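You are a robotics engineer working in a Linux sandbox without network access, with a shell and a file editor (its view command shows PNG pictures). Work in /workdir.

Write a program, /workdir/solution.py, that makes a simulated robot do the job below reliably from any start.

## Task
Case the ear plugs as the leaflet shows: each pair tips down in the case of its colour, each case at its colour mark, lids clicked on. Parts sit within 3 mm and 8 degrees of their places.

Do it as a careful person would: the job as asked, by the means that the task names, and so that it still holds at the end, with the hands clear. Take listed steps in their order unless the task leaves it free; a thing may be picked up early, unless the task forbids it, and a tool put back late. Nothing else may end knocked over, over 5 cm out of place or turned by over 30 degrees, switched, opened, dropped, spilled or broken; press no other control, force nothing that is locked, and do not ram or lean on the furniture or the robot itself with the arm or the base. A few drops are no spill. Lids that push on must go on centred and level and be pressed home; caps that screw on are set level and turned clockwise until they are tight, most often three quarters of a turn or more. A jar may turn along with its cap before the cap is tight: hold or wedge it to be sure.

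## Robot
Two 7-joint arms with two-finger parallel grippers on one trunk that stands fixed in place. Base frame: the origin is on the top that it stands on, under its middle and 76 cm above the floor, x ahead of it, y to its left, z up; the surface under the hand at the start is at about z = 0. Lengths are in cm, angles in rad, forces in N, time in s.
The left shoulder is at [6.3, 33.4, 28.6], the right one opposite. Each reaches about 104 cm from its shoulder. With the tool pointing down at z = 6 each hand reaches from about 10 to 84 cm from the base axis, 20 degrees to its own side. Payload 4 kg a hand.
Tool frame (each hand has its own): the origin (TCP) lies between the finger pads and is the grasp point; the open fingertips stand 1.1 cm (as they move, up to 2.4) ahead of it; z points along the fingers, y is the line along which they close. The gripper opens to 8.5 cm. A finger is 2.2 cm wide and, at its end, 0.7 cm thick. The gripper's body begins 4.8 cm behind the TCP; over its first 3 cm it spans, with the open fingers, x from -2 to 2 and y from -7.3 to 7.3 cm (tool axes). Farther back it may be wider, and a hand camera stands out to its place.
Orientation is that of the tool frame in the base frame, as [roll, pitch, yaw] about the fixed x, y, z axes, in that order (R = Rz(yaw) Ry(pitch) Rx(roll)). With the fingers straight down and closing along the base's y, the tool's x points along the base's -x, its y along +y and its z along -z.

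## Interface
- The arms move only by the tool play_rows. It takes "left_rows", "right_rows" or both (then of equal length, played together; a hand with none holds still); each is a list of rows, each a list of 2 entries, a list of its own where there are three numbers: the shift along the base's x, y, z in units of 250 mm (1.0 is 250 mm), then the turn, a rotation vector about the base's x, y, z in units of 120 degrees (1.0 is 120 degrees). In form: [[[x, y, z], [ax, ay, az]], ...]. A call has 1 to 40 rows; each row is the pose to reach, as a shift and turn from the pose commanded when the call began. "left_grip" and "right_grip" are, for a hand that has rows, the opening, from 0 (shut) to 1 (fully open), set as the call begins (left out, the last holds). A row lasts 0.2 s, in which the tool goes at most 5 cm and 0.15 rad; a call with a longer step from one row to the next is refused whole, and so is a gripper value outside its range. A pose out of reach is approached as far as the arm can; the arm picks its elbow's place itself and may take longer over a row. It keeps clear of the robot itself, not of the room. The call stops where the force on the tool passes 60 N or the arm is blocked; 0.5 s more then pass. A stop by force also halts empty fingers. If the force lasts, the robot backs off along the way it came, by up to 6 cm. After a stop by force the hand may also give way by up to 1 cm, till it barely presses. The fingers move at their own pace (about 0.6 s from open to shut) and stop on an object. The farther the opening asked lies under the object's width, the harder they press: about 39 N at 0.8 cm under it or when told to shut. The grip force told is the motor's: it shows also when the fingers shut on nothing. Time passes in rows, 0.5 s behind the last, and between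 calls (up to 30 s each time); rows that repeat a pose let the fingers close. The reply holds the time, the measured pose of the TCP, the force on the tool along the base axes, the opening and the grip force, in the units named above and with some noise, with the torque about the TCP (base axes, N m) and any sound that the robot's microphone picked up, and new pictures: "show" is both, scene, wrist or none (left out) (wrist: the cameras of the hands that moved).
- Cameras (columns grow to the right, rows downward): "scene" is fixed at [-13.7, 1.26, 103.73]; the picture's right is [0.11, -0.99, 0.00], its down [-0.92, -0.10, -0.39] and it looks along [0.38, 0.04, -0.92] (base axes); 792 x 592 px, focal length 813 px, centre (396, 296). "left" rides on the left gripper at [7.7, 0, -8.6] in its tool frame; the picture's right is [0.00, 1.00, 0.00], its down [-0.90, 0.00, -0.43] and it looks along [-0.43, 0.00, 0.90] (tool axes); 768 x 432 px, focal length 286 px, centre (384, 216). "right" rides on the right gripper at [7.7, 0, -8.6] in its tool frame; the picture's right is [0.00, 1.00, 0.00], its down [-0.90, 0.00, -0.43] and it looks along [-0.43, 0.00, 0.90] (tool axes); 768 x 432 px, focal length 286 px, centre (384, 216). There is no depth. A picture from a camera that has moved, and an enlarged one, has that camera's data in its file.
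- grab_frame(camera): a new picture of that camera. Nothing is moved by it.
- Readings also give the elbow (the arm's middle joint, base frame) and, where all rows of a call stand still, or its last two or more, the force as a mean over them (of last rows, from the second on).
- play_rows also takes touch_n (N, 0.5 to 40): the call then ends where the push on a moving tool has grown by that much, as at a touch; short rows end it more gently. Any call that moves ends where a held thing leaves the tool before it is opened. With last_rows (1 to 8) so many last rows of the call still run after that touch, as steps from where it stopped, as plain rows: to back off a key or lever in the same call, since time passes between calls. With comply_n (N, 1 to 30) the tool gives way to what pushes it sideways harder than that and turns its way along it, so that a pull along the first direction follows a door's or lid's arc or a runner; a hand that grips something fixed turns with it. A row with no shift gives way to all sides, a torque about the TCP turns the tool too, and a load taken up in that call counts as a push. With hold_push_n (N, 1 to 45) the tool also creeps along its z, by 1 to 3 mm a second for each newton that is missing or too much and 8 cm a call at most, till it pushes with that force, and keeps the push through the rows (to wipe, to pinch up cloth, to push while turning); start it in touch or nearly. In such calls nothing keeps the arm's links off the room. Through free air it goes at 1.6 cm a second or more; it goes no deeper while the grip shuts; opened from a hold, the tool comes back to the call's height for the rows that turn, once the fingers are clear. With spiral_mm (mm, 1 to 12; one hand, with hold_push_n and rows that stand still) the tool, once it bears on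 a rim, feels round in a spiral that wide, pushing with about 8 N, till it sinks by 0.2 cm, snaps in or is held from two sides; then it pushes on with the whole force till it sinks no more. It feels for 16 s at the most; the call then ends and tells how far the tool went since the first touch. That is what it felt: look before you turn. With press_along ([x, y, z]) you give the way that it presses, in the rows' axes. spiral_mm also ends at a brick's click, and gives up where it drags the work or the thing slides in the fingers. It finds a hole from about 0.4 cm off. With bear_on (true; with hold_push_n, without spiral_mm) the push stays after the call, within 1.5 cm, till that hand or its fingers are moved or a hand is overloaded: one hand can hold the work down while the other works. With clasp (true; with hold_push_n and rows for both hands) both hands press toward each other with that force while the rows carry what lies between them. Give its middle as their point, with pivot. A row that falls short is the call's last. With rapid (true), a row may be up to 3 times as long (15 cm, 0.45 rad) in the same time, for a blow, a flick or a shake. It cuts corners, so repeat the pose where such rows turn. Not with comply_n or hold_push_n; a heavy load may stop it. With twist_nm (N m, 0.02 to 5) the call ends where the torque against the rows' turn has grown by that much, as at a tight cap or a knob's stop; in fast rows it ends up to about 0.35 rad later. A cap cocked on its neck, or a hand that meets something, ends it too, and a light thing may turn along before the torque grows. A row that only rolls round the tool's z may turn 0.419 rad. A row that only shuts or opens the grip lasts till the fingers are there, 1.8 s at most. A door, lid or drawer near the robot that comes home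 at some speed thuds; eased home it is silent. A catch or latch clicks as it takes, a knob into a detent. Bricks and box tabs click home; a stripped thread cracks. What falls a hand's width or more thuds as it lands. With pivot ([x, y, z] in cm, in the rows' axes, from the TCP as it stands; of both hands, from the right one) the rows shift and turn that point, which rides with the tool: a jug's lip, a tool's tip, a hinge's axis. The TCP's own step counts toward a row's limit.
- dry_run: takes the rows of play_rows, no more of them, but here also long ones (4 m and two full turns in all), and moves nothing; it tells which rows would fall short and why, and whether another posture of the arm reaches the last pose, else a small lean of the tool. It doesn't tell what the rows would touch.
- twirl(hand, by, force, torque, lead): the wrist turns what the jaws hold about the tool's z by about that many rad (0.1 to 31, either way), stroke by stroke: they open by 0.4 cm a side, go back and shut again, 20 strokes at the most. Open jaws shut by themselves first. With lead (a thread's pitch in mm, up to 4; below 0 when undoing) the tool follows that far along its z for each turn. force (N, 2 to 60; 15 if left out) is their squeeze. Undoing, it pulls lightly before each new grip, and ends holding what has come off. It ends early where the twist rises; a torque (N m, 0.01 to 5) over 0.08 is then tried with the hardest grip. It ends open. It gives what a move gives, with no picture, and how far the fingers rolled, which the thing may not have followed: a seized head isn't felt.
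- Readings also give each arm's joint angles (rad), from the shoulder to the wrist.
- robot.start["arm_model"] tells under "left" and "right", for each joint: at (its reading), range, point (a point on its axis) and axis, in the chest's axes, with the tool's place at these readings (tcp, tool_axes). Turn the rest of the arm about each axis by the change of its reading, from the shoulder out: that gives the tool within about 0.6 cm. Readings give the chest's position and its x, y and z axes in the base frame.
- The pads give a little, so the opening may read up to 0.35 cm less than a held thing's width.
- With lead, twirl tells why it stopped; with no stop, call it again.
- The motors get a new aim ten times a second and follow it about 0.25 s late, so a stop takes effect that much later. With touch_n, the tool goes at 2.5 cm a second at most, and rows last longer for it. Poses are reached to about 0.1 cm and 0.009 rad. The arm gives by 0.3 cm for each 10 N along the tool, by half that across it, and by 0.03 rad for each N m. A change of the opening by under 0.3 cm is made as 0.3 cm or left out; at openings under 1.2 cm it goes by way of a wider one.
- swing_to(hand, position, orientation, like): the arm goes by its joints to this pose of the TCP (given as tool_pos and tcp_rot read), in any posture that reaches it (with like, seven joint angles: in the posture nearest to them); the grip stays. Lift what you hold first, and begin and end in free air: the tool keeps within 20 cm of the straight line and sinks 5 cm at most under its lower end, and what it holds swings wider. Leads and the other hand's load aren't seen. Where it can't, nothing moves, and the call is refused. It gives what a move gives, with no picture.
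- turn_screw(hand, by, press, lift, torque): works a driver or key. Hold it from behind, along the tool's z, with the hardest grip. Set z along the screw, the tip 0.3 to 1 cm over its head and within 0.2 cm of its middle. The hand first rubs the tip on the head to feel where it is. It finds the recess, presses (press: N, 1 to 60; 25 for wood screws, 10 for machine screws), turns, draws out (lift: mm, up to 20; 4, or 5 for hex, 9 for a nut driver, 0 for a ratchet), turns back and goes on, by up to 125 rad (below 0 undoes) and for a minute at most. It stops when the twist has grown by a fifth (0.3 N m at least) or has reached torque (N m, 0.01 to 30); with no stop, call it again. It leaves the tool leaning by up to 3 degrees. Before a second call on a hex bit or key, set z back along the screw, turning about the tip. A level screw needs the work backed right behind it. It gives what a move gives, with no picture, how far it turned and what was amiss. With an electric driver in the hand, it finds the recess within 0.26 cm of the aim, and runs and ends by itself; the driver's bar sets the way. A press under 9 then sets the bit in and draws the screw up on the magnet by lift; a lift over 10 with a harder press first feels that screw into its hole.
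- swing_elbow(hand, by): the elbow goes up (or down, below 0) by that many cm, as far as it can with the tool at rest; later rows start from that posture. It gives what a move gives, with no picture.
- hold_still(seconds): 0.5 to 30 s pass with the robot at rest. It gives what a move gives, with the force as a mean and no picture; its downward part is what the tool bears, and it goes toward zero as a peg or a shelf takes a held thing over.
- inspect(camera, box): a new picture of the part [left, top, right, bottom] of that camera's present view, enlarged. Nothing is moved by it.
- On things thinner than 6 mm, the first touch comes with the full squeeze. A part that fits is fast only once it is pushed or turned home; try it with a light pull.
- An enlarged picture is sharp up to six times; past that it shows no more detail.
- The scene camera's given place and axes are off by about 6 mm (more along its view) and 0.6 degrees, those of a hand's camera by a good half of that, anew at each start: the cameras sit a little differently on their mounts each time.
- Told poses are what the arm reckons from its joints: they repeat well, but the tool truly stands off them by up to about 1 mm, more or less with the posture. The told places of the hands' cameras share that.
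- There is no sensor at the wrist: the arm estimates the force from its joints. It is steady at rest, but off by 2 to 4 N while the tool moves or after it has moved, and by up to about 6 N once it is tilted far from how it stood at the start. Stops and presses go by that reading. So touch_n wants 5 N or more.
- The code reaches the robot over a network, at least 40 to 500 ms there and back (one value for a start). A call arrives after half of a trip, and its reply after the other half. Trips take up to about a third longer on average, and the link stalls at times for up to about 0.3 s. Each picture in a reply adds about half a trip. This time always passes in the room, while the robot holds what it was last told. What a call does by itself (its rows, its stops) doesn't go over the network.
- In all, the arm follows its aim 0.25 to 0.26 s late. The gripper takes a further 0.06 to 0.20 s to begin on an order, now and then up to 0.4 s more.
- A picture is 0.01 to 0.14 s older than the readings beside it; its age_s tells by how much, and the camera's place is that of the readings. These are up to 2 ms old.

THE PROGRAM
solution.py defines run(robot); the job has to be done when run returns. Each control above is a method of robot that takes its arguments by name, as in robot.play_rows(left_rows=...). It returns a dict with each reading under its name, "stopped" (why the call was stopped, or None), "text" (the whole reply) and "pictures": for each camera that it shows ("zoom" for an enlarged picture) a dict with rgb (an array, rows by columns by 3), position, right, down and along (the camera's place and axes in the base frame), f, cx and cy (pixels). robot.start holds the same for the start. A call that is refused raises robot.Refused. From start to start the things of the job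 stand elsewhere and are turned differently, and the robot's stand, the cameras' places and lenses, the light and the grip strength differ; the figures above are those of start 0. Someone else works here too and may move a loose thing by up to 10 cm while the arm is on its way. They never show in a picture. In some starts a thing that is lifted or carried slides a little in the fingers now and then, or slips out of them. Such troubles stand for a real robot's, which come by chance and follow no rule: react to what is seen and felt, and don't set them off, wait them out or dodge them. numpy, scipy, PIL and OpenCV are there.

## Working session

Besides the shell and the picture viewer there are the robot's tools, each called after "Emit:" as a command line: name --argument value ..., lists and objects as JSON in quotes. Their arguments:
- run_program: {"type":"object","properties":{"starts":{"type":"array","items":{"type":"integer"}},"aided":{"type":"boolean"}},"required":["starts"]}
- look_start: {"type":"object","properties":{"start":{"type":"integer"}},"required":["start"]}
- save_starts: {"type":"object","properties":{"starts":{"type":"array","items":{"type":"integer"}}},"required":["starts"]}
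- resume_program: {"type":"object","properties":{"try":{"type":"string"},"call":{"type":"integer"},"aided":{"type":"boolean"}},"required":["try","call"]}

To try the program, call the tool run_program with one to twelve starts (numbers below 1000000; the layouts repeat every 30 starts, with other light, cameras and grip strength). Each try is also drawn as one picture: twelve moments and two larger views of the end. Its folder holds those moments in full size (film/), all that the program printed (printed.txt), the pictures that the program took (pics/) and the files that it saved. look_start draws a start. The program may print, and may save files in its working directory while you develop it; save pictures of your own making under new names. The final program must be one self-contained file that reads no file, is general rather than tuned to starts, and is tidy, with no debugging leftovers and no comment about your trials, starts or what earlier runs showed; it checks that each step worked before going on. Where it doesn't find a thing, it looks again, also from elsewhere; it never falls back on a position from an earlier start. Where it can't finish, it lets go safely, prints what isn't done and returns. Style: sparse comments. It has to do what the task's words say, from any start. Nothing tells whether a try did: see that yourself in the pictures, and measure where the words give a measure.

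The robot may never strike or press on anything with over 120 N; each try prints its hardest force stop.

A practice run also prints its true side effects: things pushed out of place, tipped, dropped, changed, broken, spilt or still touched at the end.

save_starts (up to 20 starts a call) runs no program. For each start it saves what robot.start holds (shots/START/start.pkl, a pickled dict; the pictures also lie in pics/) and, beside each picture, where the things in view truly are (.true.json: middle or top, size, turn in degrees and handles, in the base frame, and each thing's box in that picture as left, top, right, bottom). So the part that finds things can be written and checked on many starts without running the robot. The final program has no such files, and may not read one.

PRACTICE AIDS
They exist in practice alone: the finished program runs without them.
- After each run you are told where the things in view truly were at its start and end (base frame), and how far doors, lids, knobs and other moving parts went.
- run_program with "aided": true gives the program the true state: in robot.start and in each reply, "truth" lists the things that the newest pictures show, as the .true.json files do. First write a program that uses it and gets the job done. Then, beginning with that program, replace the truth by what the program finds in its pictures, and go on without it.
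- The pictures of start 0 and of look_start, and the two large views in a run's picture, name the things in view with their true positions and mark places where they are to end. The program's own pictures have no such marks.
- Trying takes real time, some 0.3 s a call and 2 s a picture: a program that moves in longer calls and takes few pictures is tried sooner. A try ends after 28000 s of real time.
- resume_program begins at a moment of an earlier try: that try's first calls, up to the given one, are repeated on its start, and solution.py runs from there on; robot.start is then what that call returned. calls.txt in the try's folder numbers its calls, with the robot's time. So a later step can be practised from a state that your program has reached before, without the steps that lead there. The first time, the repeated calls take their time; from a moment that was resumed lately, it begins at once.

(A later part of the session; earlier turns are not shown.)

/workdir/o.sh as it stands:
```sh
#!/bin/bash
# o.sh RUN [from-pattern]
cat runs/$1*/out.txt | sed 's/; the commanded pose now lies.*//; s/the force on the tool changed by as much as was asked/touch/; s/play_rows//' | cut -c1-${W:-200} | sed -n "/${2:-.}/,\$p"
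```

Emit:
run_program --starts '[4,8,14,18,27,28]' --aided true

```text
start 4: the program ran to its end; ended at 763 s after 617 calls; force stops 0; side effects: none; picture: runs/026_start4/film.png
truly, at the start (base frame, cm): sample ear plug middle [21.3, -32.4, 2.6], turned -90.0 degrees; sample ear plug middle [27.7, -24.0, 2.6], turned -90.0 degrees; sample case middle [30.0, 12.3, 2.1], turned 81.0 degrees; sample ear plug middle [21.3, -24.0, 2.6], turned -90.0 degrees; sample ear plug middle [24.7, -39.7, 2.4], turned 25.0 degrees; sample case middle [28.5, 21.6, 2.1], turned -41.0 degrees; sample ear plug middle [17.7, -41.5, 0.6], turned 2.0 degrees; sample ear plug middle [24.6, -29.6, 2.4], turned 115.0 degrees; sample ear plug middle [18.5, -26.3, 2.4], turned -137.0 degrees; sample ear plug middle [30.4, -32.6, 2.4], turned -172.0 degrees; sample case lid middle [35.3, 8.2, 2.1], turned -86.0 degrees; sample case lid middle [35.1, -1.8, 2.1], turned 132.0 degrees; sample case lid middle [37.3, -10.7, 2.1], turned -64.0 degrees; sample case lid middle [32.1, -19.7, 2.1], turned -92.0 degrees; sampler leaflet middle [51.0, 8.5, 13.3], turned -90.0 degrees; sample stand middle [24.3, -5.0, 2.0], turned -90.0 degrees
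truly, at the end (base frame, cm): sample case middle [25.5, 4.3, 3.5], turned 90.0 degrees; sample ear plug middle [25.5, 3.2, 4.4], turned -109.0 degrees; sample ear plug middle [25.5, 5.5, 4.4], turned -92.0 degrees; sample case middle [25.5, -1.9, 3.5], turned 90.0 degrees; sample ear plug middle [25.4, -3.1, 4.4], turned -78.0 degrees; sample ear plug middle [25.4, -0.8, 4.4], turned 53.0 degrees; sample case middle [25.5, -8.1, 3.5], turned -90.0 degrees; sample ear plug middle [25.5, -9.3, 4.4], turned -150.0 degrees; sample ear plug middle [25.5, -7.0, 4.4], turned -162.0 degrees; sample case middle [25.5, -14.3, 3.5], turned 90.0 degrees; sample ear plug middle [25.5, -15.4, 4.4], turned -47.0 degrees; sample ear plug middle [25.6, -13.1, 4.4], turned -78.0 degrees; sample case lid middle [25.5, -14.3, 5.3], turned -90.0 degrees; sample case lid middle [25.5, 4.3, 5.3], turned 90.0 degrees; sample case lid middle [25.5, -1.9, 5.3], turned -90.0 degrees; sample case lid middle [25.5, -8.1, 5.3], turned -90.0 degrees
truly, parts that move: right mouse button slides from 0 (shut) to 1 (open) mm: -0 at the start, -0 to -0 on the way, -0 at the end
All done.

start 8: the program ran to its end; ended at 2001 s after 1616 calls; force stops 0; side effects: none; picture: runs/026_start8/film.png
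truly, at the start (base frame, cm): sample case middle [21.3, 22.4, 2.1], turned -105.0 degrees; sample ear plug middle [22.9, -37.6, 2.4], turned -108.0 degrees; sample ear plug middle [35.0, -20.6, 2.4], turned 0.0 degrees; sample case middle [34.7, 14.5, 2.1], turned -98.0 degrees; sample ear plug middle [24.1, -24.0, 2.4], turned 99.0 degrees; sample ear plug middle [35.0, -40.9, 1.5], turned -44.0 degrees; sample case middle [31.2, 22.6, 2.1], turned 48.0 degrees; sample ear plug middle [24.8, -42.2, 0.6], turned 170.0 degrees; sample ear plug middle [32.7, -28.2, 2.6], turned -90.0 degrees; sample case middle [24.5, 13.2, 2.1], turned 75.0 degrees; sample ear plug middle [24.3, -28.6, 2.4], turned 83.0 degrees; sample ear plug middle [29.3, -37.3, 2.4], turned -133.0 degrees; sample case lid middle [41.5, 9.7, 2.1], turned 122.0 degrees; sample case lid middle [40.3, -0.6, 2.1], turned -96.0 degrees; sample case lid middle [40.3, -9.4, 2.1], turned -87.0 degrees; sample case lid middle [40.3, -18.2, 2.1], turned -92.0 degrees
truly, at the end (base frame, cm): sample case middle [30.5, 4.3, 3.5], turned -90.0 degrees; sample ear plug middle [30.5, 5.4, 4.4], turned -107.0 degrees; sample ear plug middle [35.0, -20.6, 2.4], turned 0.0 degrees; sample case middle [30.4, -1.9, 3.5], turned -90.0 degrees; sample ear plug middle [30.4, -3.1, 4.4], turned 162.0 degrees; sample ear plug middle [30.5, -0.8, 4.4], turned -53.0 degrees; sample case middle [30.5, -8.1, 3.5], turned 90.0 degrees; sample ear plug middle [30.5, -7.0, 4.4], turned 163.0 degrees; sample ear plug middle [32.7, -28.2, 2.6], turned -90.0 degrees; sample case middle [30.5, -14.4, 3.5], turned 90.0 degrees; sample ear plug middle [30.6, -13.2, 4.4], turned 81.0 degrees; sample ear plug middle [30.6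, -15.5, 4.4], turned 156.0 degrees; sample case lid middle [30.4, -1.9, 5.3], turned 91.0 degrees; sample case lid middle [30.5, -14.4, 5.3], turned -90.0 degrees; sample case lid middle [40.3, -9.4, 2.1], turned -87.0 degrees; sample case lid middle [40.3, -18.2, 2.1], turned -92.0 degrees
red plug: the red plug doesn't sit right
red plug: no red plug is in sight
red plug: no red plug is in sight
purple plug: no purple plug is in sight
Not done: red plug, red plug, purple plug, red lid, purple lid

start 14: the program ran to its end; ended at 691 s after 596 calls; force stops 0; side effects: none; picture: runs/026_start14/film.png
truly, at the start (base frame, cm): sample case middle [21.9, 30.3, 2.1], turned -150.0 degrees; sample ear plug middle [22.1, -28.7, 2.4], turned -57.0 degrees; sample ear plug middle [35.2, -16.5, 2.4], turned -14.0 degrees; sample case middle [34.9, 21.7, 2.1], turned -12.0 degrees; sample ear plug middle [21.8, -16.8, 2.4], turned -78.0 degrees; sample ear plug middle [30.1, -36.6, 0.6], turned 4.0 degrees; sample case middle [32.8, 31.6, 2.1], turned 165.0 degrees; sample ear plug middle [19.9, -33.9, 1.5], turned -31.0 degrees; sample ear plug middle [32.7, -23.2, 2.6], turned -90.0 degrees; sample case middle [19.8, 21.2, 1.9], turned -170.0 degrees; sample ear plug middle [22.6, -19.8, 1.5], turned -94.0 degrees; sample ear plug middle [29.0, -27.4, 2.4], turned -47.0 degrees; sample case lid middle [40.3, 13.2, 2.1], turned -86.0 degrees; sample case lid middle [40.3, 4.4, 2.1], turned -96.0 degrees; sample case lid middle [40.3, -4.4, 2.1], turned -87.0 degrees; sample case lid middle [41.7, -14.4, 2.1], turned 136.0 degrees
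truly, at the end (base frame, cm): sample case middle [30.5, 9.2, 3.5], turned -90.0 degrees; sample ear plug middle [30.5, 10.4, 4.4], turned -44.0 degrees; sample ear plug middle [30.5, 8.1, 4.4], turned 44.0 degrees; sample case middle [30.6, 3.0, 3.5], turned -90.0 degrees; sample ear plug middle [30.6, 4.1, 4.4], turned -78.0 degrees; sample ear plug middle [30.6, 1.9, 4.4], turned 165.0 degrees; sample case middle [30.5, -3.2, 3.5], turned 90.0 degrees; sample ear plug middle [30.5, -2.0, 4.4], turned -31.0 degrees; sample ear plug middle [30.5, -4.3, 4.4], turned -91.0 degrees; sample case middle [30.5, -9.4, 3.5], turned -90.0 degrees; sample ear plug middle [30.5, -8.2, 4.4], turned -15.0 degrees; sample ear plug middle [30.5, -10.5, 4.4], turned -132.0 degrees; sample case lid middle [30.5, -3.2, 5.3], turned -90.0 degrees; sample case lid middle [30.5, 9.2, 5.3], turned -90.0 degrees; sample case lid middle [30.6, 3.0, 5.3], turned -90.0 degrees; sample case lid middle [30.5, -9.4, 5.3], turned 90.0 degrees
All done.

start 18: the program ran to its end; ended at 880 s after 595 calls; force stops 0; side effects: none; picture: runs/026_start18/film.png
truly, at the start (base frame, cm): sample case middle [14.8, 28.6, 1.9], turned -165.0 degrees; sample ear plug middle [16.6, -32.8, 2.4], turned 90.0 degrees; sample ear plug middle [24.0, -21.5, 2.4], turned 50.0 degrees; sample case middle [29.7, 14.5, 2.1], turned -98.0 degrees; sample ear plug middle [14.9, -23.2, 1.5], turned -98.0 degrees; sample ear plug middle [24.4, -38.4, 2.4], turned 49.0 degrees; sample case middle [24.5, 31.4, 1.7], turned -172.0 degrees; sample ear plug middle [14.7, -40.2, 1.5], turned 43.0 degrees; sample ear plug middle [18.5, -29.6, 2.4], turned 13.0 degrees; sample case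 middle [20.8, 19.4, 2.1], turned 5.0 degrees; sample ear plug middle [19.4, -30.8, 2.4], turned 9.0 degrees; sample ear plug middle [29.8, -34.2, 2.4], turned 104.0 degrees; sample case lid middle [36.7, 11.2, 2.1], turned 133.0 degrees; sample case lid middle [36.2, 2.4, 2.1], turned 143.0 degrees; sample case lid middle [35.3, -9.4, 2.1], turned -87.0 degrees; sample case lid middle [35.3, -18.2, 2.1], turned -92.0 degrees
truly, at the end (base frame, cm): sample case middle [25.4, 4.4, 3.5], turned -90.0 degrees; sample ear plug middle [25.4, 3.2, 4.4], turned -17.0 degrees; sample ear plug middle [25.4, 5.5, 4.4], turned 128.0 degrees; sample case middle [25.5, -1.8, 3.5], turned -90.0 degrees; sample ear plug middle [25.5, -0.7, 4.4], turned -108.0 degrees; sample ear plug middle [25.5, -3.0, 4.4], turned 48.0 degrees; sample case middle [25.5, -8.1, 3.5], turned 90.0 degrees; sample ear plug middle [25.5, -6.9, 4.4], turned 107.0 degrees; sample ear plug middle [25.5, -9.2, 4.4], turned -15.0 degrees; sample case middle [25.5, -14.2, 3.5], turned 90.0 degrees; sample ear plug middle [25.5, -15.4, 4.4], turned 12.0 degrees; sample ear plug middle [25.5, -13.1, 4.4], turned 149.0 degrees; sample case lid middle [25.4, 4.4, 5.3], turned 90.0 degrees; sample case lid middle [25.5, -1.8, 5.3], turned 90.0 degrees; sample case lid middle [25.5, -8.1, 5.3], turned -89.0 degrees; sample case lid middle [25.5, -14.2, 5.4], turned -90.0 degrees
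purple case: the purple case lodged on the pocket's rim
white plug: the white plug can't be got at
All done.

start 27: the program ran to its end; ended at 516 s after 374 calls; force stops 0; side effects: none; picture: runs/026_start27/film.png
truly, at the start (base frame, cm): sample case middle [14.2, 26.3, 1.8], turned 148.0 degrees; sample ear plug middle [21.3, -32.4, 2.6], turned -90.0 degrees; sample ear plug middle [24.1, -26.5, 2.4], turned -159.0 degrees; sample case middle [24.3, 12.6, 2.1], turned 84.0 degrees; sample ear plug middle [14.0, -20.8, 0.6], turned -94.0 degrees; sample ear plug middle [27.9, -40.8, 1.5], turned -86.0 degrees; sample case middle [27.6, 20.4, 2.1], turned -167.0 degrees; sample ear plug middle [14.6, -38.3, 1.5], turned -127.0 degrees; sample ear plug middle [27.7, -28.2, 2.6], turned -90.0 degrees; sample case middle [15.7, 15.1, 2.1], turned -30.0 degrees; sample ear plug middle [32.7, -33.9, 2.4], turned 93.0 degrees; sample case lid middle [35.3, 8.2, 2.1], turned -86.0 degrees; sample case lid middle [35.3, -0.6, 2.1], turned -96.0 degrees; sample case lid middle [35.3, -9.4, 2.1], turned -87.0 degrees; sample case lid middle [35.3, -18.2, 2.1], turned -92.0 degrees; sampler leaflet middle [51.0, 8.5, 13.3], turned -90.0 degrees
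truly, at the end (base frame, cm): sample case middle [25.5, 4.3, 3.5], turned 90.0 degrees; sample ear plug middle [25.5, 3.2, 4.4], turned -87.0 degrees; sample ear plug middle [25.5, 5.4, 4.4], turned 107.0 degrees; sample case middle [25.5, -1.9, 3.5], turned 90.0 degrees; sample ear plug middle [25.5, -3.0, 4.4], turned 166.0 degrees; sample ear plug middle [25.5, -0.7, 4.4], turned -82.0 degrees; sample case middle [25.5, -8.1, 3.5], turned -90.0 degrees; sample ear plug middle [25.5, -9.2, 4.4], turned 108.0 degrees; sample ear plug middle [25.5, -6.9, 4.4], turned -90.0 degrees; sample case middle [25.5, -14.3, 3.5], turned -90.0 degrees; sample ear plug middle [32.7, -33.9, 2.4], turned 93.0 degrees; sample case lid middle [35.3, 8.2, 2.1], turned -86.0 degrees; sample case lid middle [35.3, -0.6, 2.1], turned -96.0 degrees; sample case lid middle [35.3, -9.4, 2.1], turned -87.0 degrees; sample case lid middle [35.3, -18.2, 2.1], turned -92.0 degrees; demonstration ear block middle [21.5, 43.4, 2.1], turned -90.0 degrees
truly, parts that move: right mouse button slides from 0 (shut) to 1 (open) mm: -0 at the start, -0 to -0 on the way, -0 at the end; mouse wheel turns from 0 (shut) to 360 (open) degrees: -0 at the start, -0 to -0 on the way, -0 at the end
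CRASH

start 28: the program ran to its end; ended at 730 s after 616 calls; force stops 0; side effects: none; picture: runs/026_start28/film.png
truly, at the start (base frame, cm): sample case middle [22.6, 35.6, 1.9], turned -25.0 degrees; sample ear plug middle [18.2, -25.0, 2.4], turned -107.0 degrees; sample ear plug middle [31.8, -20.7, 2.4], turned -147.0 degrees; sample case middle [33.0, 22.2, 2.1], turned 175.0 degrees; sample ear plug middle [18.4, -17.8, 2.4], turned -54.0 degrees; sample ear plug middle [27.0, -36.5, 0.6], turned -173.0 degrees; sample case middle [30.9, 32.5, 2.1], turned 106.0 degrees; sample ear plug middle [17.0, -35.7, 1.5], turned -165.0 degrees; sample ear plug middle [27.7, -23.2, 2.6], turned -90.0 degrees; sample case middle [14.2, 21.8, 1.7], turned 88.0 degrees; sample ear plug middle [21.3, -23.2, 2.6], turned -90.0 degrees; sample ear plug middle [33.6, -26.9, 2.4], turned 158.0 degrees; sample case lid middle [35.3, 13.2, 2.1], turned -86.0 degrees; sample case lid middle [35.3, 4.4, 2.1], turned -96.0 degrees; sample case lid middle [35.3, -4.4, 2.1], turned -87.0 degrees; sample case lid middle [35.3, -13.2, 2.1], turned -92.0 degrees
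truly, at the end (base frame, cm): sample case middle [25.5, 9.3, 3.5], turned -90.0 degrees; sample ear plug middle [25.5, 8.1, 4.4], turned -14.0 degrees; sample ear plug middle [25.5, 10.4, 4.4], turned -144.0 degrees; sample case middle [25.5, 3.1, 3.5], turned 90.0 degrees; sample ear plug middle [25.4, 4.3, 4.4], turned 37.0 degrees; sample ear plug middle [25.5, 1.9, 4.4], turned 47.0 degrees; sample case middle [25.5, -3.1, 3.5], turned 90.0 degrees; sample ear plug middle [25.5, -1.9, 4.4], turned -122.0 degrees; sample ear plug middle [25.4, -4.2, 4.4], turned -90.0 degrees; sample case middle [25.5, -9.3, 3.5], turned 90.0 degrees; sample ear plug middle [25.5, -10.4, 4.4], turned -91.0 degrees; sample ear plug middle [25.6, -8.1, 4.4], turned 158.0 degrees; sample case lid middle [25.5, -3.1, 5.3], turned -90.0 degrees; sample case lid middle [25.5, 9.3, 5.3], turned -90.0 degrees; sample case lid middle [25.5, 3.1, 5.3], turned -90.0 degrees; sample case lid middle [25.5, -9.3, 5.3], turned -90.0 degrees
teal case: the teal case isn't where it was
white case: there is no free way
white case: there is no free way
white case: there is no free way
All done.
```

```bash
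cd /workdir; tail -12 runs/026_start27/out.txt | cut -c1-170; python3 sm.py 026_start4; python3 sm.py 026_start14; python3 sm.py 026_start18; python3 sm.py 026_start28; W=200 ./o.sh 026_start18 'white lid' | tail -9; W=150 ./o.sh 026_start8 'red plug' | grep -v dry | head -20
```

```text
    thing = recognise(kind, colour, centre, turns[k, i, j], [v for v in views if v.shows(centre)], tumbled)
  File "solution.py", line 581, in recognise
    found = Thing(kind, colour, *fit(SHAPES[kind], start, views, colour, reaches))
                                 ~~~^^^^^^^^^^^^^^^^^^^^^^^^^^^^^^^^^^^^^^^^^^^^^
  File "solution.py", line 1465, in g
    r=f(*a,**k)
  File "solution.py", line 381, in fit
    points, slopes, offsets, strengths = (np.concatenate(part) for part in list(zip(*found))[:4])
    ^^^^^^^^^^^^^^^^^^^^^^^^^^^^^^^^^^
ValueError: not enough values to unpack (expected 4, got 0)

[374 515s] cpu 40
## 026_start4 [617 763s] cpu 80
 49 red case: plan right ASIDE cost 1.2 open 6.9 at [14.6 27.7 1.9] head -203>-180 lean 14>30
 64 red case: lower short 2.29 off [0.07 0.02] stand [24.28 -4.99]
 74 red case: replan
 76 red case: plan right ASIDE cost 0.7 open 4.7 at [ 32.6 -15.8 3.7] head -91>-90 lean 30>17
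 298 teal plug: held teal plug [17.85 -0.76 8.09] tilt 0 sc 0.68 | err [ 0.05 0.04 -0.31] ttilt 0 dyaw 0.0 moved [ 0.01 -0. -0.31] w 0.51
 403 purple plug: plan left ASIDE cost 5.4 open 2.7 at [ 17.7 -41.6 0.6] head -117>-180 lean 20>20
 430 purple plug: plan right direct cost 5.5 open 2.0 at [24.6 16. 1.6] head -180>-225 lean 30>50
 467 white plug: held white plug [ 17.83 -13.1 8.49] tilt 0 sc 0.14 | err [-0.07 0.1 0.09] ttilt 2 dyaw 0.0 moved [ 0.01 -0. 0.2 ] w 0.51
## 026_start14 [596 691s] cpu 52
 260 teal plug: plan left ASIDE cost 2.3 open 2.7 at [ 30.1 -36.6 0.6] head -262>-90 lean 10>10
 274 teal plug: held teal plug [33.3 21. 4.91] tilt 80 sc 0.34 | err [-0. 0.6 -0.09] ttilt 79 dyaw 0.0 moved [-0.01 0. -0.22] w 0.53
 281 teal plug: plan left direct cost 4.1 open 2.0 at [33.3 21. 1.6] head -270>-270 lean 40>40
 431 white plug: plan left direct cost 4.1 open 2.0 at [ 22.7 -19.9 1.5] head -360>-270 lean 30>50
 445 white plug: held white plug [35.92 -8.2 8.59] tilt 0 sc 0.22 | err [0.02 0. 0.19] ttilt 1 dyaw 0.0 moved [-0.01 -0. 0.15] w 0.53
 458 white plug: seen white plug [ 29.1 -27.36 2.93] tilt 0 sc 0.99 | err [0.1 0.04 0.53] ttilt 0 dyaw 0.0
 468 white plug: held white plug [ 22.76 -10.47 8.16] tilt 0 sc 0.24 | err [-0.04 0.03 -0.14] ttilt 2 dyaw 0.0 moved [-0.01 -0. 0.02] w 0.53
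 494 red lid: cal left [29.23 -0.03 3.1 ] 0.65 [ 0. -0.22 0.54] [ 0.003 -0.006 -0.013]
 564 purple lid: home True -0.97 off [ 0.05 -0.27]
## 026_start18 [595 880s] cpu 81
 116 purple case: plan left direct cost 7.3 open 4.0 at [24.5 31.4 1.6] head -172>-270 lean 24>10
 134 purple case: lower short 0.82 off [0.01 0.06] stand [24.35 -4.91]
 137 purple case: FAIL the purple case lodged on the pocket's rim w 4.2
 273 red plug: held red plug [17.78 3.26 8.38] tilt 0 sc 0.66 | err [ 0.08 -0.24 0.18] ttilt 1 dyaw 0.0 moved [-0.01 -0. 0.15] w 0.48
 389 white plug: replan
 412 white plug: FAIL the white plug can't be got at w 1.6
 560 white lid: seen clear lid [ 35.45 -18.01 1.84] tilt 5 sc 0.94 | err [ 0.15 0.19 -0.26] ttilt 0 dyaw 0.5
 576 white lid: home False -0.60 off [ 0.08 -0.44]
 581 white lid: held clear lid [ 17.86 -14.18 9.62] tilt 9 sc 0.95 | err [0.06 0.02 0.02] ttilt 6 dyaw 0.4 moved [-0.02 0.16 0.83] w 3.2
## 026_start28 [616 730s] cpu 51
 100 teal case: seen teal case [33.01 22.27 2.09] tilt 0 sc 0.48 | err [-2.39 -4.63 -0.01] ttilt 0 dyaw 15.8
 100 teal case: FAIL the teal case isn't where it was w 4.68
 177 white case: FAIL there is no free way w 4.2
 180 white case: FAIL there is no free way w 4.2
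 183 white case: plan right direct cost 4.6 open 4.7 at [14.2 21.8 1.6] head -88>-270 lean 29>20
 183 white case: FAIL there is no free way w 4.2
 186 white case: plan right ASIDE cost 0.2 open 6.9 at [14.2 21.8 1.6] head -2>-0 lean 11>10
 346 teal plug: plan left ASIDE cost 2.4 open 2.7 at [ 27. -36.4 0.6] head -269>-90 lean 10>10
 360 teal plug: held teal plug [28.5 21.1 4.71] tilt 80 sc 0.71 | err [-0.1 -0.1 -0.29] ttilt 77 dyaw 0.0 moved [-0.03 0. -0.33] w 0.99
 371 teal plug: plan left direct cost 4.8 open 2.0 at [28.5 21. 1.6] head -270>-270 lean 50>30
 416 purple plug: held purple plug [17.74 -1.89 8.18] tilt 0 sc 0.69 | err [-0.06 0.21 0.08] ttilt 1 dyaw 0.0 moved [-0.02 0. -0.09] w 0.52
[576 843s]   home False -0.60 off [ 0.08 -0.44]
[581 847s]   held clear lid [ 17.86 -14.18   9.62] tilt 9 sc 0.95 | err [0.06 0.02 0.02] ttilt 6 dyaw 0.4 moved [-0.02  0.16  0.83] w 3.2
[582 847s]   stand [-0.    0.07] 0.83
[585 855s]     .  [[-0.4, -0.8, 2.1]] ["stopped in row 8 (left hand): touch
[585 855s]   lower short 0.27 off [-0.01 -0.06] stand [24.33 -4.92]
[586 858s]     .  [[-0.3, 0.4, 1.8]] ["stopped in row 10 (left hand): touch
[588 863s]     .  [[0.4, 0.3, 1.7]] ['heard: snap', "stopped in row 15 (left hand): touch
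[589 864s]   home True -0.51 off [ 0.02 -0.12]
[595 880s] cpu 81
[141 142s] == red plug
[165 180s] cal left [29.26 -4.98  3.1 ] 0.9 [-0.12  0.13  0.13] [ 0.009 -0.003 -0.017]
[190 195s]   seen clear lid [41.71  9.85  1.37] tilt 7 sc 0.56 | err [ 0.21  0.15 -0.73] ttilt 0 dyaw 1.8
[190 195s]   seen clear lid [40.36 -9.4   2.05] tilt 0 sc 0.44 | err [ 0.06 -0.   -0.05] ttilt 0 dyaw 1.3
[190 195s] stock rp0.50 tp0.71 tp0.52 pp0.57 wp0.53 wp0.48 cl0.57 cl0.55 cl0.81 leaflet [17.1 13.6]
[215 239s] cal right [29.3  -5.05  3.11] 0.93 [ 0.15 -0.02  0.16] [-0.004  0.004 -0.   ]
[240 254s] stock cl0.94 cl0.85 cl0.84 cl0.49 rp0.50 tp0.71 pp0.57 wp0.53 wp0.48 leaflet [17.1 13.7]
[267 290s]   seen clear lid [41.32  9.68  2.24] tilt 13 sc 0.55 | err [-0.18 -0.02  0.14] ttilt 0 dyaw 5.2
[267 290s] stock rp0.64 tp0.73 pp0.58 wp0.61 wp0.51 cl0.54 cl0.53 cl0.47 cl0.84 cl0.49 leaflet [17.1 13.6]
[269 290s]   plan left direct cost 1.9 open 2.0 at [ 23.  -37.8   2.4] head -270>-269 lean 10>10
[275 301s]   seen red plug [ 22.96 -37.64   2.4 ] tilt 0 sc 0.98 | err [ 0.06 -0.04 -0.  ] ttilt 0 dyaw 0.0
[283 311s]   held red plug [22.63  5.52  8.08] tilt 0 sc 0.74 | err [ 0.03 -0.08 -0.22] ttilt 0 dyaw 0.0 moved [-0.02 -0.   -0.15] w 0.53
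[284 311s]   stand [0.16 0.06] 0.85
[287 317s]   lower short 0.02 off [-0.01 -0.06] stand [29.26 -4.98]
[287 317s]   home True 0.02 off [-0.01 -0.06]
[290 319s]   sits False [ 0.08 -0.11] red plug [30.33  5.49  4.4 ] tilt 0 sc 0.56 | err [-0.17  0.09 -0.  ] ttilt 0 dyaw 0.0
[290 319s]   FAIL the red plug doesn't sit right w 1.61
[310 340s] cal left [29.25 -5.    3.1 ] 0.84 [-0.12  0.13  0.13] [ 0.009 -0.003 -0.017]
[313 343s]   sits False [-0.   -0.04] red plug [30.33  5.47  4.4 ] tilt 0 sc 0.49 | err [-0.17  0.07 -0.  ] ttilt 0 dyaw 0.0
[338 382s] cal right [29.29 -5.07  3.1 ] 0.9 [ 0.15 -0.02  0.16] [-0.004  0.004 -0.   ]
```

```bash
cd /workdir && wc -l src/*.py && cat mk.sh && cat src/a_geom.py src/b_parts.py src/c_vision.py
```

```text
   83 src/a_geom.py
  130 src/b_parts.py
  183 src/c_vision.py
  246 src/d_find.py
  145 src/e_arm.py
  143 src/f_plan.py
  500 src/g_job.py
   55 src/x_collect.py
   79 src/x_debug.py
   26 src/x_survey.py
 1590 total
#!/bin/bash
cd /workdir; if [ "$1" = final ]; then cat src/[a-w]_*.py > solution.py; else cat src/[a-w]_*.py src/x_debug.py > solution.py; fi; python3 -m pyflakes solution.py 2>/dev/null | head; python3 -c "import ast;ast.parse(open('solution.py').read())"; wc -l solution.py
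"""Cases the ear plugs: cases into the stand, pairs of plugs into the cases, lids clicked on.

Lengths are in cm, angles in rad. Poses are 4 x 4 matrices in the base frame.
"""
import contextlib
import copy
import itertools
from dataclasses import dataclass
from functools import partial

import cv2
import numpy as np
from scipy.spatial.transform import Rotation

X, Y, Z = np.eye(3)
DOWN = np.diag([-1.0, 1.0, -1.0])
rad = np.radians


class Failed(Exception):
    """A step didn't work; it may be tried again."""


class Missing(Failed):
    """A part can't be found anywhere."""


# ---------------------------------------------------------------- geometry

def turn(vector):
    return cv2.Rodrigues(np.asarray(vector, float))[0]


def rotvec(R):
    return Rotation.from_matrix(R).as_rotvec()


def pose(p=(0, 0, 0), R=np.eye(3)):
    T = np.eye(4)
    T[:3, :3], T[:3, 3] = R, p
    return T


def shifted(T, by):
    return pose(T[:3, 3] + by, T[:3, :3])


def inv(T):
    return pose(-T[:3, :3].T @ T[:3, 3], T[:3, :3].T)


def apply(T, points):
    return np.asarray(points) @ T[:3, :3].T + T[:3, 3]


def norm(v):
    return np.linalg.norm(v, axis=-1)


def unit(v):
    return v / (norm(v)[..., None] + 1e-12)


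def swing(a, b):
    """Rotation vector of the least turn that takes direction a to direction b."""
    axis = np.cross(a, b)
    if norm(axis) < 1e-9:
        return np.zeros(3) if a @ b > 0 else np.pi * unit(np.cross(a, (0.6, 0.8, 0.01)))
    return unit(axis) * np.arctan2(norm(axis), a @ b)


def angle(a, b):
    return np.arctan2(norm(np.cross(a, b)), a @ b)


def heading_of(T):
    return np.arctan2(T[1, 0], T[0, 0])


def tool_axes(heading, lean=0.0, side=0.0):
    """Heading 0 has the camera toward the robot; a positive lean raises the camera's side."""
    return turn(Z * heading) @ DOWN @ turn(Y * lean) @ turn(X * side)



# ---------------------------------------------------------------- shapes

COLOURS = ("red", "teal", "purple", "white")
BOARD_TOP, STAND_TOP = 0.9, 3.1
PLACES = (9.3, 3.1, -3.1, -9.3)
MARK_X, POCKET_X, POCKET_DEPTH = -1.48, 1.2, 0.7
HOLE_X, PLUG_SEAT, LID_SEAT = 1.15, 0.5, 1.8
CUBE = np.array(list(itertools.product((-1.0, 1.0), repeat=3)))


def box(x, y, z):
    """A box, as the matrix that takes the cube from -1 to 1 there."""
    spans = np.array([x, y, z], float)
    return pose(spans.mean(1), np.diag((spans[:, 1] - spans[:, 0]) / 2))


def bar(a, b, half_x, half_y):
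    """A box from a to b, both in the y-z plane."""
    a, b = np.array(a), np.array(b)
    return pose((a + b) / 2, np.c_[X * half_x, np.cross(unit(b - a), X) * half_y, (b - a) / 2])


def drum(radius, z):
    """Boxes that together make an eight-sided column."""
    return [pose(R=turn(Z * a)) @ box((-radius, radius), (-0.41 * radius, 0.41 * radius), z) for a in rad((0, 45, 90, 135))]


def ring(half_x, half_y, radius, z, at=(0, 0)):
    points = []
    for k, (sx, sy) in enumerate(((1, 1), (-1, 1), (-1, -1), (1, -1))):
        a = (k + np.linspace(0, 1, 6)) * np.pi / 2
        points.append(np.c_[at[0] + sx * (half_x - radius) + radius * np.cos(a),
                            at[1] + sy * (half_y - radius) + radius * np.sin(a), np.full(6, z)])
    return np.vstack(points)


def circle(radius, z, at=(0, 0)):
    a = np.linspace(0, 2 * np.pi, 20, endpoint=False)
    return np.c_[at[0] + radius * np.cos(a), at[1] + radius * np.sin(a), np.full(20, z)]


def lathe(*profile):
    return np.vstack([circle(r, z) for z, r in profile])


@dataclass
class Shape:
    """Convex pieces make the silhouette; rims are flat outlines that face up. The origin is at the foot."""
    pieces: list
    rims: list
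    boxes: list
    middle: float


CASE = Shape([np.vstack([ring(2.7, 1.6, 0.55, 0.05), ring(2.7, 1.6, 0.55, 1.75)]),
              np.vstack([ring(2.5, 1.4, 0.45, 1.8), ring(2.5, 1.4, 0.45, 2.15), ring(2.35, 1.3, 0.35, 2.3)])],
             [(circle(0.78, 2.3, (x, 0)), "dark") for x in (-HOLE_X, HOLE_X)],
             [box((-2.7, 2.7), (-1.6, 1.6), (0, 1.8)), box((-2.5, 2.5), (-1.4, 1.4), (1.8, 2.3))], 1.15)
CASE_TOP = Shape([np.vstack([ring(2.7, 1.6, 0.55, z) for z in (0.6, 1.75)]), CASE.pieces[1]], CASE.rims, [], 1.15)
LID = Shape([np.vstack([ring(2.7, 1.6, 0.55, 0), ring(2.7, 1.6, 0.55, 2.1), ring(2.5, 1.4, 0.35, 2.3)])],
            [], [box((-2.7, 2.7), (-1.6, 1.6), (0, 2.3))], 1.15)
PLUG = Shape([lathe((0, 0.18), (0.45, 0.375), (0.93, 0.515), (1.47, 0.62)),
              lathe((1.47, 0.3), (2.95, 0.3), (3.0, 0.25))], [],
             [box((-0.55, 0.55), (-0.55, 0.55), (0.2, 1.55)), box((-0.3, 0.3), (-0.3, 0.3), (0, 3))], 1.5)
STEM = Shape([lathe((1.75, 0.3), (2.95, 0.3), (3.0, 0.25))], [], [], 2.5)
STAND = Shape([np.vstack([ring(4.16, 13.01, 0.6, 0), ring(4.2, 13.1, 0.6, -2.2)])],
              [(ring(0.45, 2.5, 0.2, 0, (MARK_X, y)), "any") for y in PLACES],
              [box((-4.2, 4.2), (-13.1, 13.1), (-2.2, 0))], 0.0)
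BOARD = Shape([], [(ring(12, 35, 0.01, 0), "any")],
              [box((-12, 12), (-35, 35), (-2, 0))] +
              [box((x - 1.25, x + 1.25), (-33.4, -17.2), (0, 1.9)) for x in (-6.2, 0.2)], 0.0)
LEAFLET = Shape([], [], [pose(R=turn(Y * rad(20))) @ box((0, 3), (-21, 21), (0, 28.5))], 0.0)
MAST = box((-12, 8.5), (-5, 5), (0, 99))
BEYOND = np.array([box((21, 60), (-60, 60), (-1, 6)), box((-9, 60), (43, 60), (-1, 4)),
                   box((12, 60), (-60, -39), (-1, 4)), box((-9, 60), (-80, -54), (-1, 42))])
SHAPES = {"case": CASE, "plug": PLUG, "lid": LID}


@dataclass(eq=False)
class Thing:
    kind: str
    colour: str
    pose: np.ndarray
    score: float = 0.0

    @property
    def shape(self):
        return SHAPES[self.kind]

    @property
    def centre(self):
        return apply(self.pose, Z * self.shape.middle)

    @property
    def tilt(self):
        return angle(self.pose[:3, 2], Z)

    @property
    def boxes(self):
        return self.pose @ np.array(self.shape.boxes)

    @property
    def name(self):
        return f"{self.colour} {self.kind}"


FULL_OPENING = 8.5


def fingertip(opening):
    """How far the fingertips stand ahead of the TCP."""
    return np.sqrt(5.75 ** 2 - (opening / 2 - 0.55) ** 2) - 3.36


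def fingers(opening):
    """Boxes of the two fingers in the tool frame; the pads come first."""
    w, tip = opening / 2, fingertip(opening)
    one = [box((-1.1, 1.1), (w, w + 0.7), (tip - 3.8, tip)),
           box((-0.75, 0.75), (w + 0.7, w + 1.3), (tip - 3.8, tip - 1.15)),
           box((-1.9, 1.9), (w + 0.1, w + 1.25), (tip - 5.1, tip - 3.9)),
           bar((0, w + 0.7, tip - 4.5), (0, 1.3, -7.7), 1.9, 0.6),
           bar((0, w + 1.0, tip - 4.3), (0, w + 2.4, tip - 6.3), 1.35, 0.6),
           bar((0, w + 2.4, tip - 6.1), (0, 3.6 + 0.7 * w, -8.0), 1.35, 0.65)]
    return np.array([mirror @ part for part in one for mirror in (np.eye(4), np.diag([1.0, -1, 1, 1]))])


HAND = np.array([box((-3.8, 3.8), (-4.3, 4.3), (-14, -7)), *drum(4.2, (-33, -14)),
                 pose((7.7, 0, -8.6), turn(Y * rad(-25.5))) @ box((-1.7, 1.7), (-2.3, 2.3), (-3, 0.3))])


# ---------------------------------------------------------------- pictures

def cue(rgb, name):
    """Grows by about 1 from the surroundings to a thing of that colour."""
    r, g, b = np.moveaxis(rgb, -1, 0)
    total = r + g + b + 30
    if name == "red":
        return np.minimum(np.minimum(r - g, r - b), r - 2 * g + b) / total / 0.3
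    if name == "teal":
        return (np.minimum(g, b) - r) / total / 0.22
    if name == "purple":
        return np.minimum(b - g, 2 * (r - g)) / total / 0.18
    if name == "wood":
        return np.clip((r - b) / total / 0.14, 0, 1) - np.clip(cue(rgb, "red"), 0, 1)
    if name == "dark":
        return -np.log(total) / 0.5
    return np.log(np.minimum(np.minimum(r, g), b) + 10) / (0.7 if name == "white" else 0.2)


def camera_pose(picture):
    return pose(picture["position"], turn(rotvec(np.c_[picture["right"], picture["down"], picture["along"]])))


class View:
    """A hand camera's picture, with a mask of what the fingers hide."""

    def __init__(self, picture, arm):
        self.arm, self.tool = arm, arm.pose
        self.rgb = cv2.GaussianBlur(np.asarray(picture["rgb"], np.float32), (0, 0), 0.7)
        self.told = camera_pose(picture)
        self.f, self.centre = picture["f"], np.array([picture["cx"], picture["cy"]]) - 0.5
        self.hidden = np.zeros(self.rgb.shape[:2], np.uint8)
        self.hide(self.tool @ np.concatenate([fingers(arm.opening), HAND[:1]]), 0.0 if arm.calibrated else 0.5)

    @property
    def camera(self):
        return self.told @ self.arm.mount

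    def project(self, points):
        q = apply(inv(self.camera), points)
        return q[..., :2] / np.maximum(q[..., 2:], 0.5) * self.f + self.centre

    def scale(self, point):
        return self.f / max(apply(inv(self.camera), point)[2], 0.5)

    def hide(self, boxes, margin):
        for B in boxes:
            corners = self.project(apply(B, CUBE * (1 + margin / norm(B[:3, :3].T))))
            cv2.fillConvexPoly(self.hidden, cv2.convexHull(np.clip(corners, -2e4, 2e4).astype(np.int32)), 1)

    def without(self, boxes, margin=0.1):
        view = copy.copy(self)
        view.hidden = self.hidden.copy()
        view.hide(boxes, margin)
        return view

    def shows(self, point):
        eye = self.camera[:3, 3]
        return self.sample(self.project([[point]]))[1].all() and angle(point - eye, -Z) < rad(58)

    def sample(self, uv):
        """Colours at a grid of picture points, and where they count."""
        uv = np.clip(uv, -9, 9000).astype(np.float32)
        hidden = cv2.remap(self.hidden, uv, None, cv2.INTER_NEAREST, borderValue=1)
        return cv2.remap(self.rgb, uv, None, cv2.INTER_LINEAR, borderMode=cv2.BORDER_REPLICATE), hidden == 0


def along_loop(points, uv, spacing):
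    """Evenly spaced points of a closed outline, their pixels and their outward normals."""
    edges = np.roll(uv, -1, 0) - uv
    ends = np.r_[0, np.cumsum(norm(edges))]
    s = np.arange(spacing / 2, max(ends[-1], spacing), max(spacing, ends[-1] / 400))
    k = np.minimum(np.searchsorted(ends, s), len(uv)) - 1
    t = ((s - ends[k]) / (ends[k + 1] - ends[k] + 1e-9))[:, None]
    outward = np.sign(np.sum(uv[:, 0] * edges[:, 1] - uv[:, 1] * edges[:, 0]))
    return points[k] + t * (np.roll(points, -1, 0)[k] - points[k]), unit(edges[k, ::-1]) * (outward, -outward)


def outlines(shape, T, view, colour):
    """What the view should show of the shape: points, normals in the picture and cue of each outline."""
    spacing = max(2.5, 0.12 * view.scale(T[:3, 3]))
    hulls, found = [], []
    for piece in shape.pieces:
        points = apply(T, piece)
        uv = view.project(points)
        k = cv2.convexHull(uv.astype(np.float32), returnPoints=False)[:, 0]
        hulls.append((points[k], uv[k]))
    for own in hulls:
        points, normals = along_loop(*own, spacing)
        for other in hulls:
            if other is not own:
                corners, inward = along_loop(other[1], other[1], spacing)
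                outside = ((view.project(points)[:, None] - corners) * inward).sum(2).max(1) > 0.3
                points, normals = points[outside], normals[outside]
        found.append((points, normals, colour))
    if unit(view.camera[:3, 3] - T[:3, 3]) @ T[:3, 2] > 0.25:
        for rim, name in shape.rims:
            points = apply(T, rim)
            found.append((*along_loop(points, view.project(points), spacing), name))
    return [outline for outline in found if len(outline[0])]


def find_edges(shape, T, view, colour, reach):
    """Searches across the outlines, reach cm to each side.

    Gives for each point in sight: the point, the slope of its pixel offset with its place, the edge's offset in
    pixels and the edge's strength from 0 to 1; also the share of the points that is in sight.
    """
    scale = view.scale(T[:3, 3])
    step = max(reach * scale, 1.5) / 8
    span = int(np.ceil(max(1.0, 0.025 * scale) / step))
    across = step * np.arange(-9 - span, 10 + span)
    camera, rows, total = view.camera, [np.zeros((0, 8))], 1
    for points, normals, name in outlines(shape, T, view, colour):
        grid = view.project(points)[:, None] + across[:, None] * normals[:, None]
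        aside = normals[:, None, ::-1] * (1, -1) * max(0.8, 0.04 * scale)
        samples = [view.sample(grid + k * aside) for k in (-1, 0, 1)]
        rgb, seen = np.mean([s[0] for s in samples], 0), samples[1][1]
        if name == "any":
            rise = norm(rgb[:, :-2 * span] - rgb[:, 2 * span:]) / (rgb[:, span:-span].mean(2) + 20) / 0.2
        else:
            level = cue(rgb, name)
            rise = (level[:, :-2 * span] - level[:, 2 * span:]) / 0.5
        rise *= seen[:, :-2 * span] & seen[:, 2 * span:]
        peak = (rise[:, 1:-1] >= rise[:, :-2]) & (rise[:, 1:-1] >= rise[:, 2:])
        k = np.argmax(peak * np.tanh(rise[:, 1:-1]) * (1 - 0.6 * np.linspace(-1, 1, 17) ** 2), 1)
        i = np.arange(len(k))
        a, b, c = rise[i, k], rise[i, k + 1], rise[i, k + 2]
        offset = step * (k - 8 + np.clip(0.5 * (a - c) / np.minimum(a - 2 * b + c, -1e-6), -0.5, 0.5))
        q = apply(inv(camera), points)
        slope = np.c_[normals, -(normals * q[:, :2]).sum(1) / q[:, 2]] * (view.f / q[:, 2:]) @ camera[:3, :3].T
        in_sight = seen[:, 9:10 + 2 * span].all(1) & (q[:, 2] > 1)
        rows.append(np.c_[points, slope, offset, np.clip(b, 0, 1) * peak[i, k]][in_sight])
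        total += len(points)
    rows = np.vstack(rows)
    return rows[:, :3], rows[:, 3:6], rows[:, 6], rows[:, 7], len(rows) / total


def robust_step(J, offsets, weights, tolerance, stiffness, pull):
    step = np.zeros(J.shape[1])
    for _ in range(4):
        w = weights / (1 + ((offsets - J @ step) / tolerance) ** 2) / tolerance ** 2
        step = np.linalg.solve(J.T @ (J * w[:, None]) + stiffness, J.T @ (w * offsets) + stiffness @ pull)
    return step


def nudged(T, step, about):
    R = turn(step[3:])
    return pose(about + step[:3] + R @ (T[:3, 3] - about), R @ T[:3, :3])


FREE = (3, 3, 3, 1, 1, 1)
FLAT = (3, 3, 1e-3, 1e-4, 1e-4, 1)


def fit(shape, start, views, colour, reaches=(0.6, 0.4, 0.25, 0.15, 0.1), play=FREE, axes=np.eye(3)):
    """Moves the shape onto its edges in the views. Gives its pose and a score from 0 to 1.

    Play tells how far it may well lie from the start, along and about the given axes.
    """
    T, frame = start, np.kron(np.eye(2), axes)
    stiffness = frame @ np.diag(1 / np.square(play)) @ frame.T
    for reach in reaches:
        centre = apply(T, Z * shape.middle)
        found = [find_edges(shape, T, view, colour, reach) for view in views]
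        points, slopes, offsets, strengths = (np.concatenate(part) for part in list(zip(*found))[:4])
        pull = np.r_[apply(start, Z * shape.middle) - centre, rotvec(start[:3, :3] @ T[:3, :3].T)]
        J = np.c_[slopes, np.cross(points - centre, slopes)]
        tolerance = np.maximum(0.5, 0.35 * reach * norm(slopes))
        T = nudged(T, robust_step(J, offsets, 0.2 * strengths, tolerance, stiffness, pull), centre)
    return T, agreement(shape, T, views, colour)


def agreement(shape, T, views, colour):
    hits = sights = 0.0
    for view in views:
        _, slopes, offsets, strengths, share = find_edges(shape, T, view, colour, 0.12)
        if len(offsets):
            hits += share * np.mean(strengths / (1 + (offsets / np.maximum(1.0, 0.06 * norm(slopes))) ** 4))
            sights += share
    return hits / max(sights, 0.3)
```

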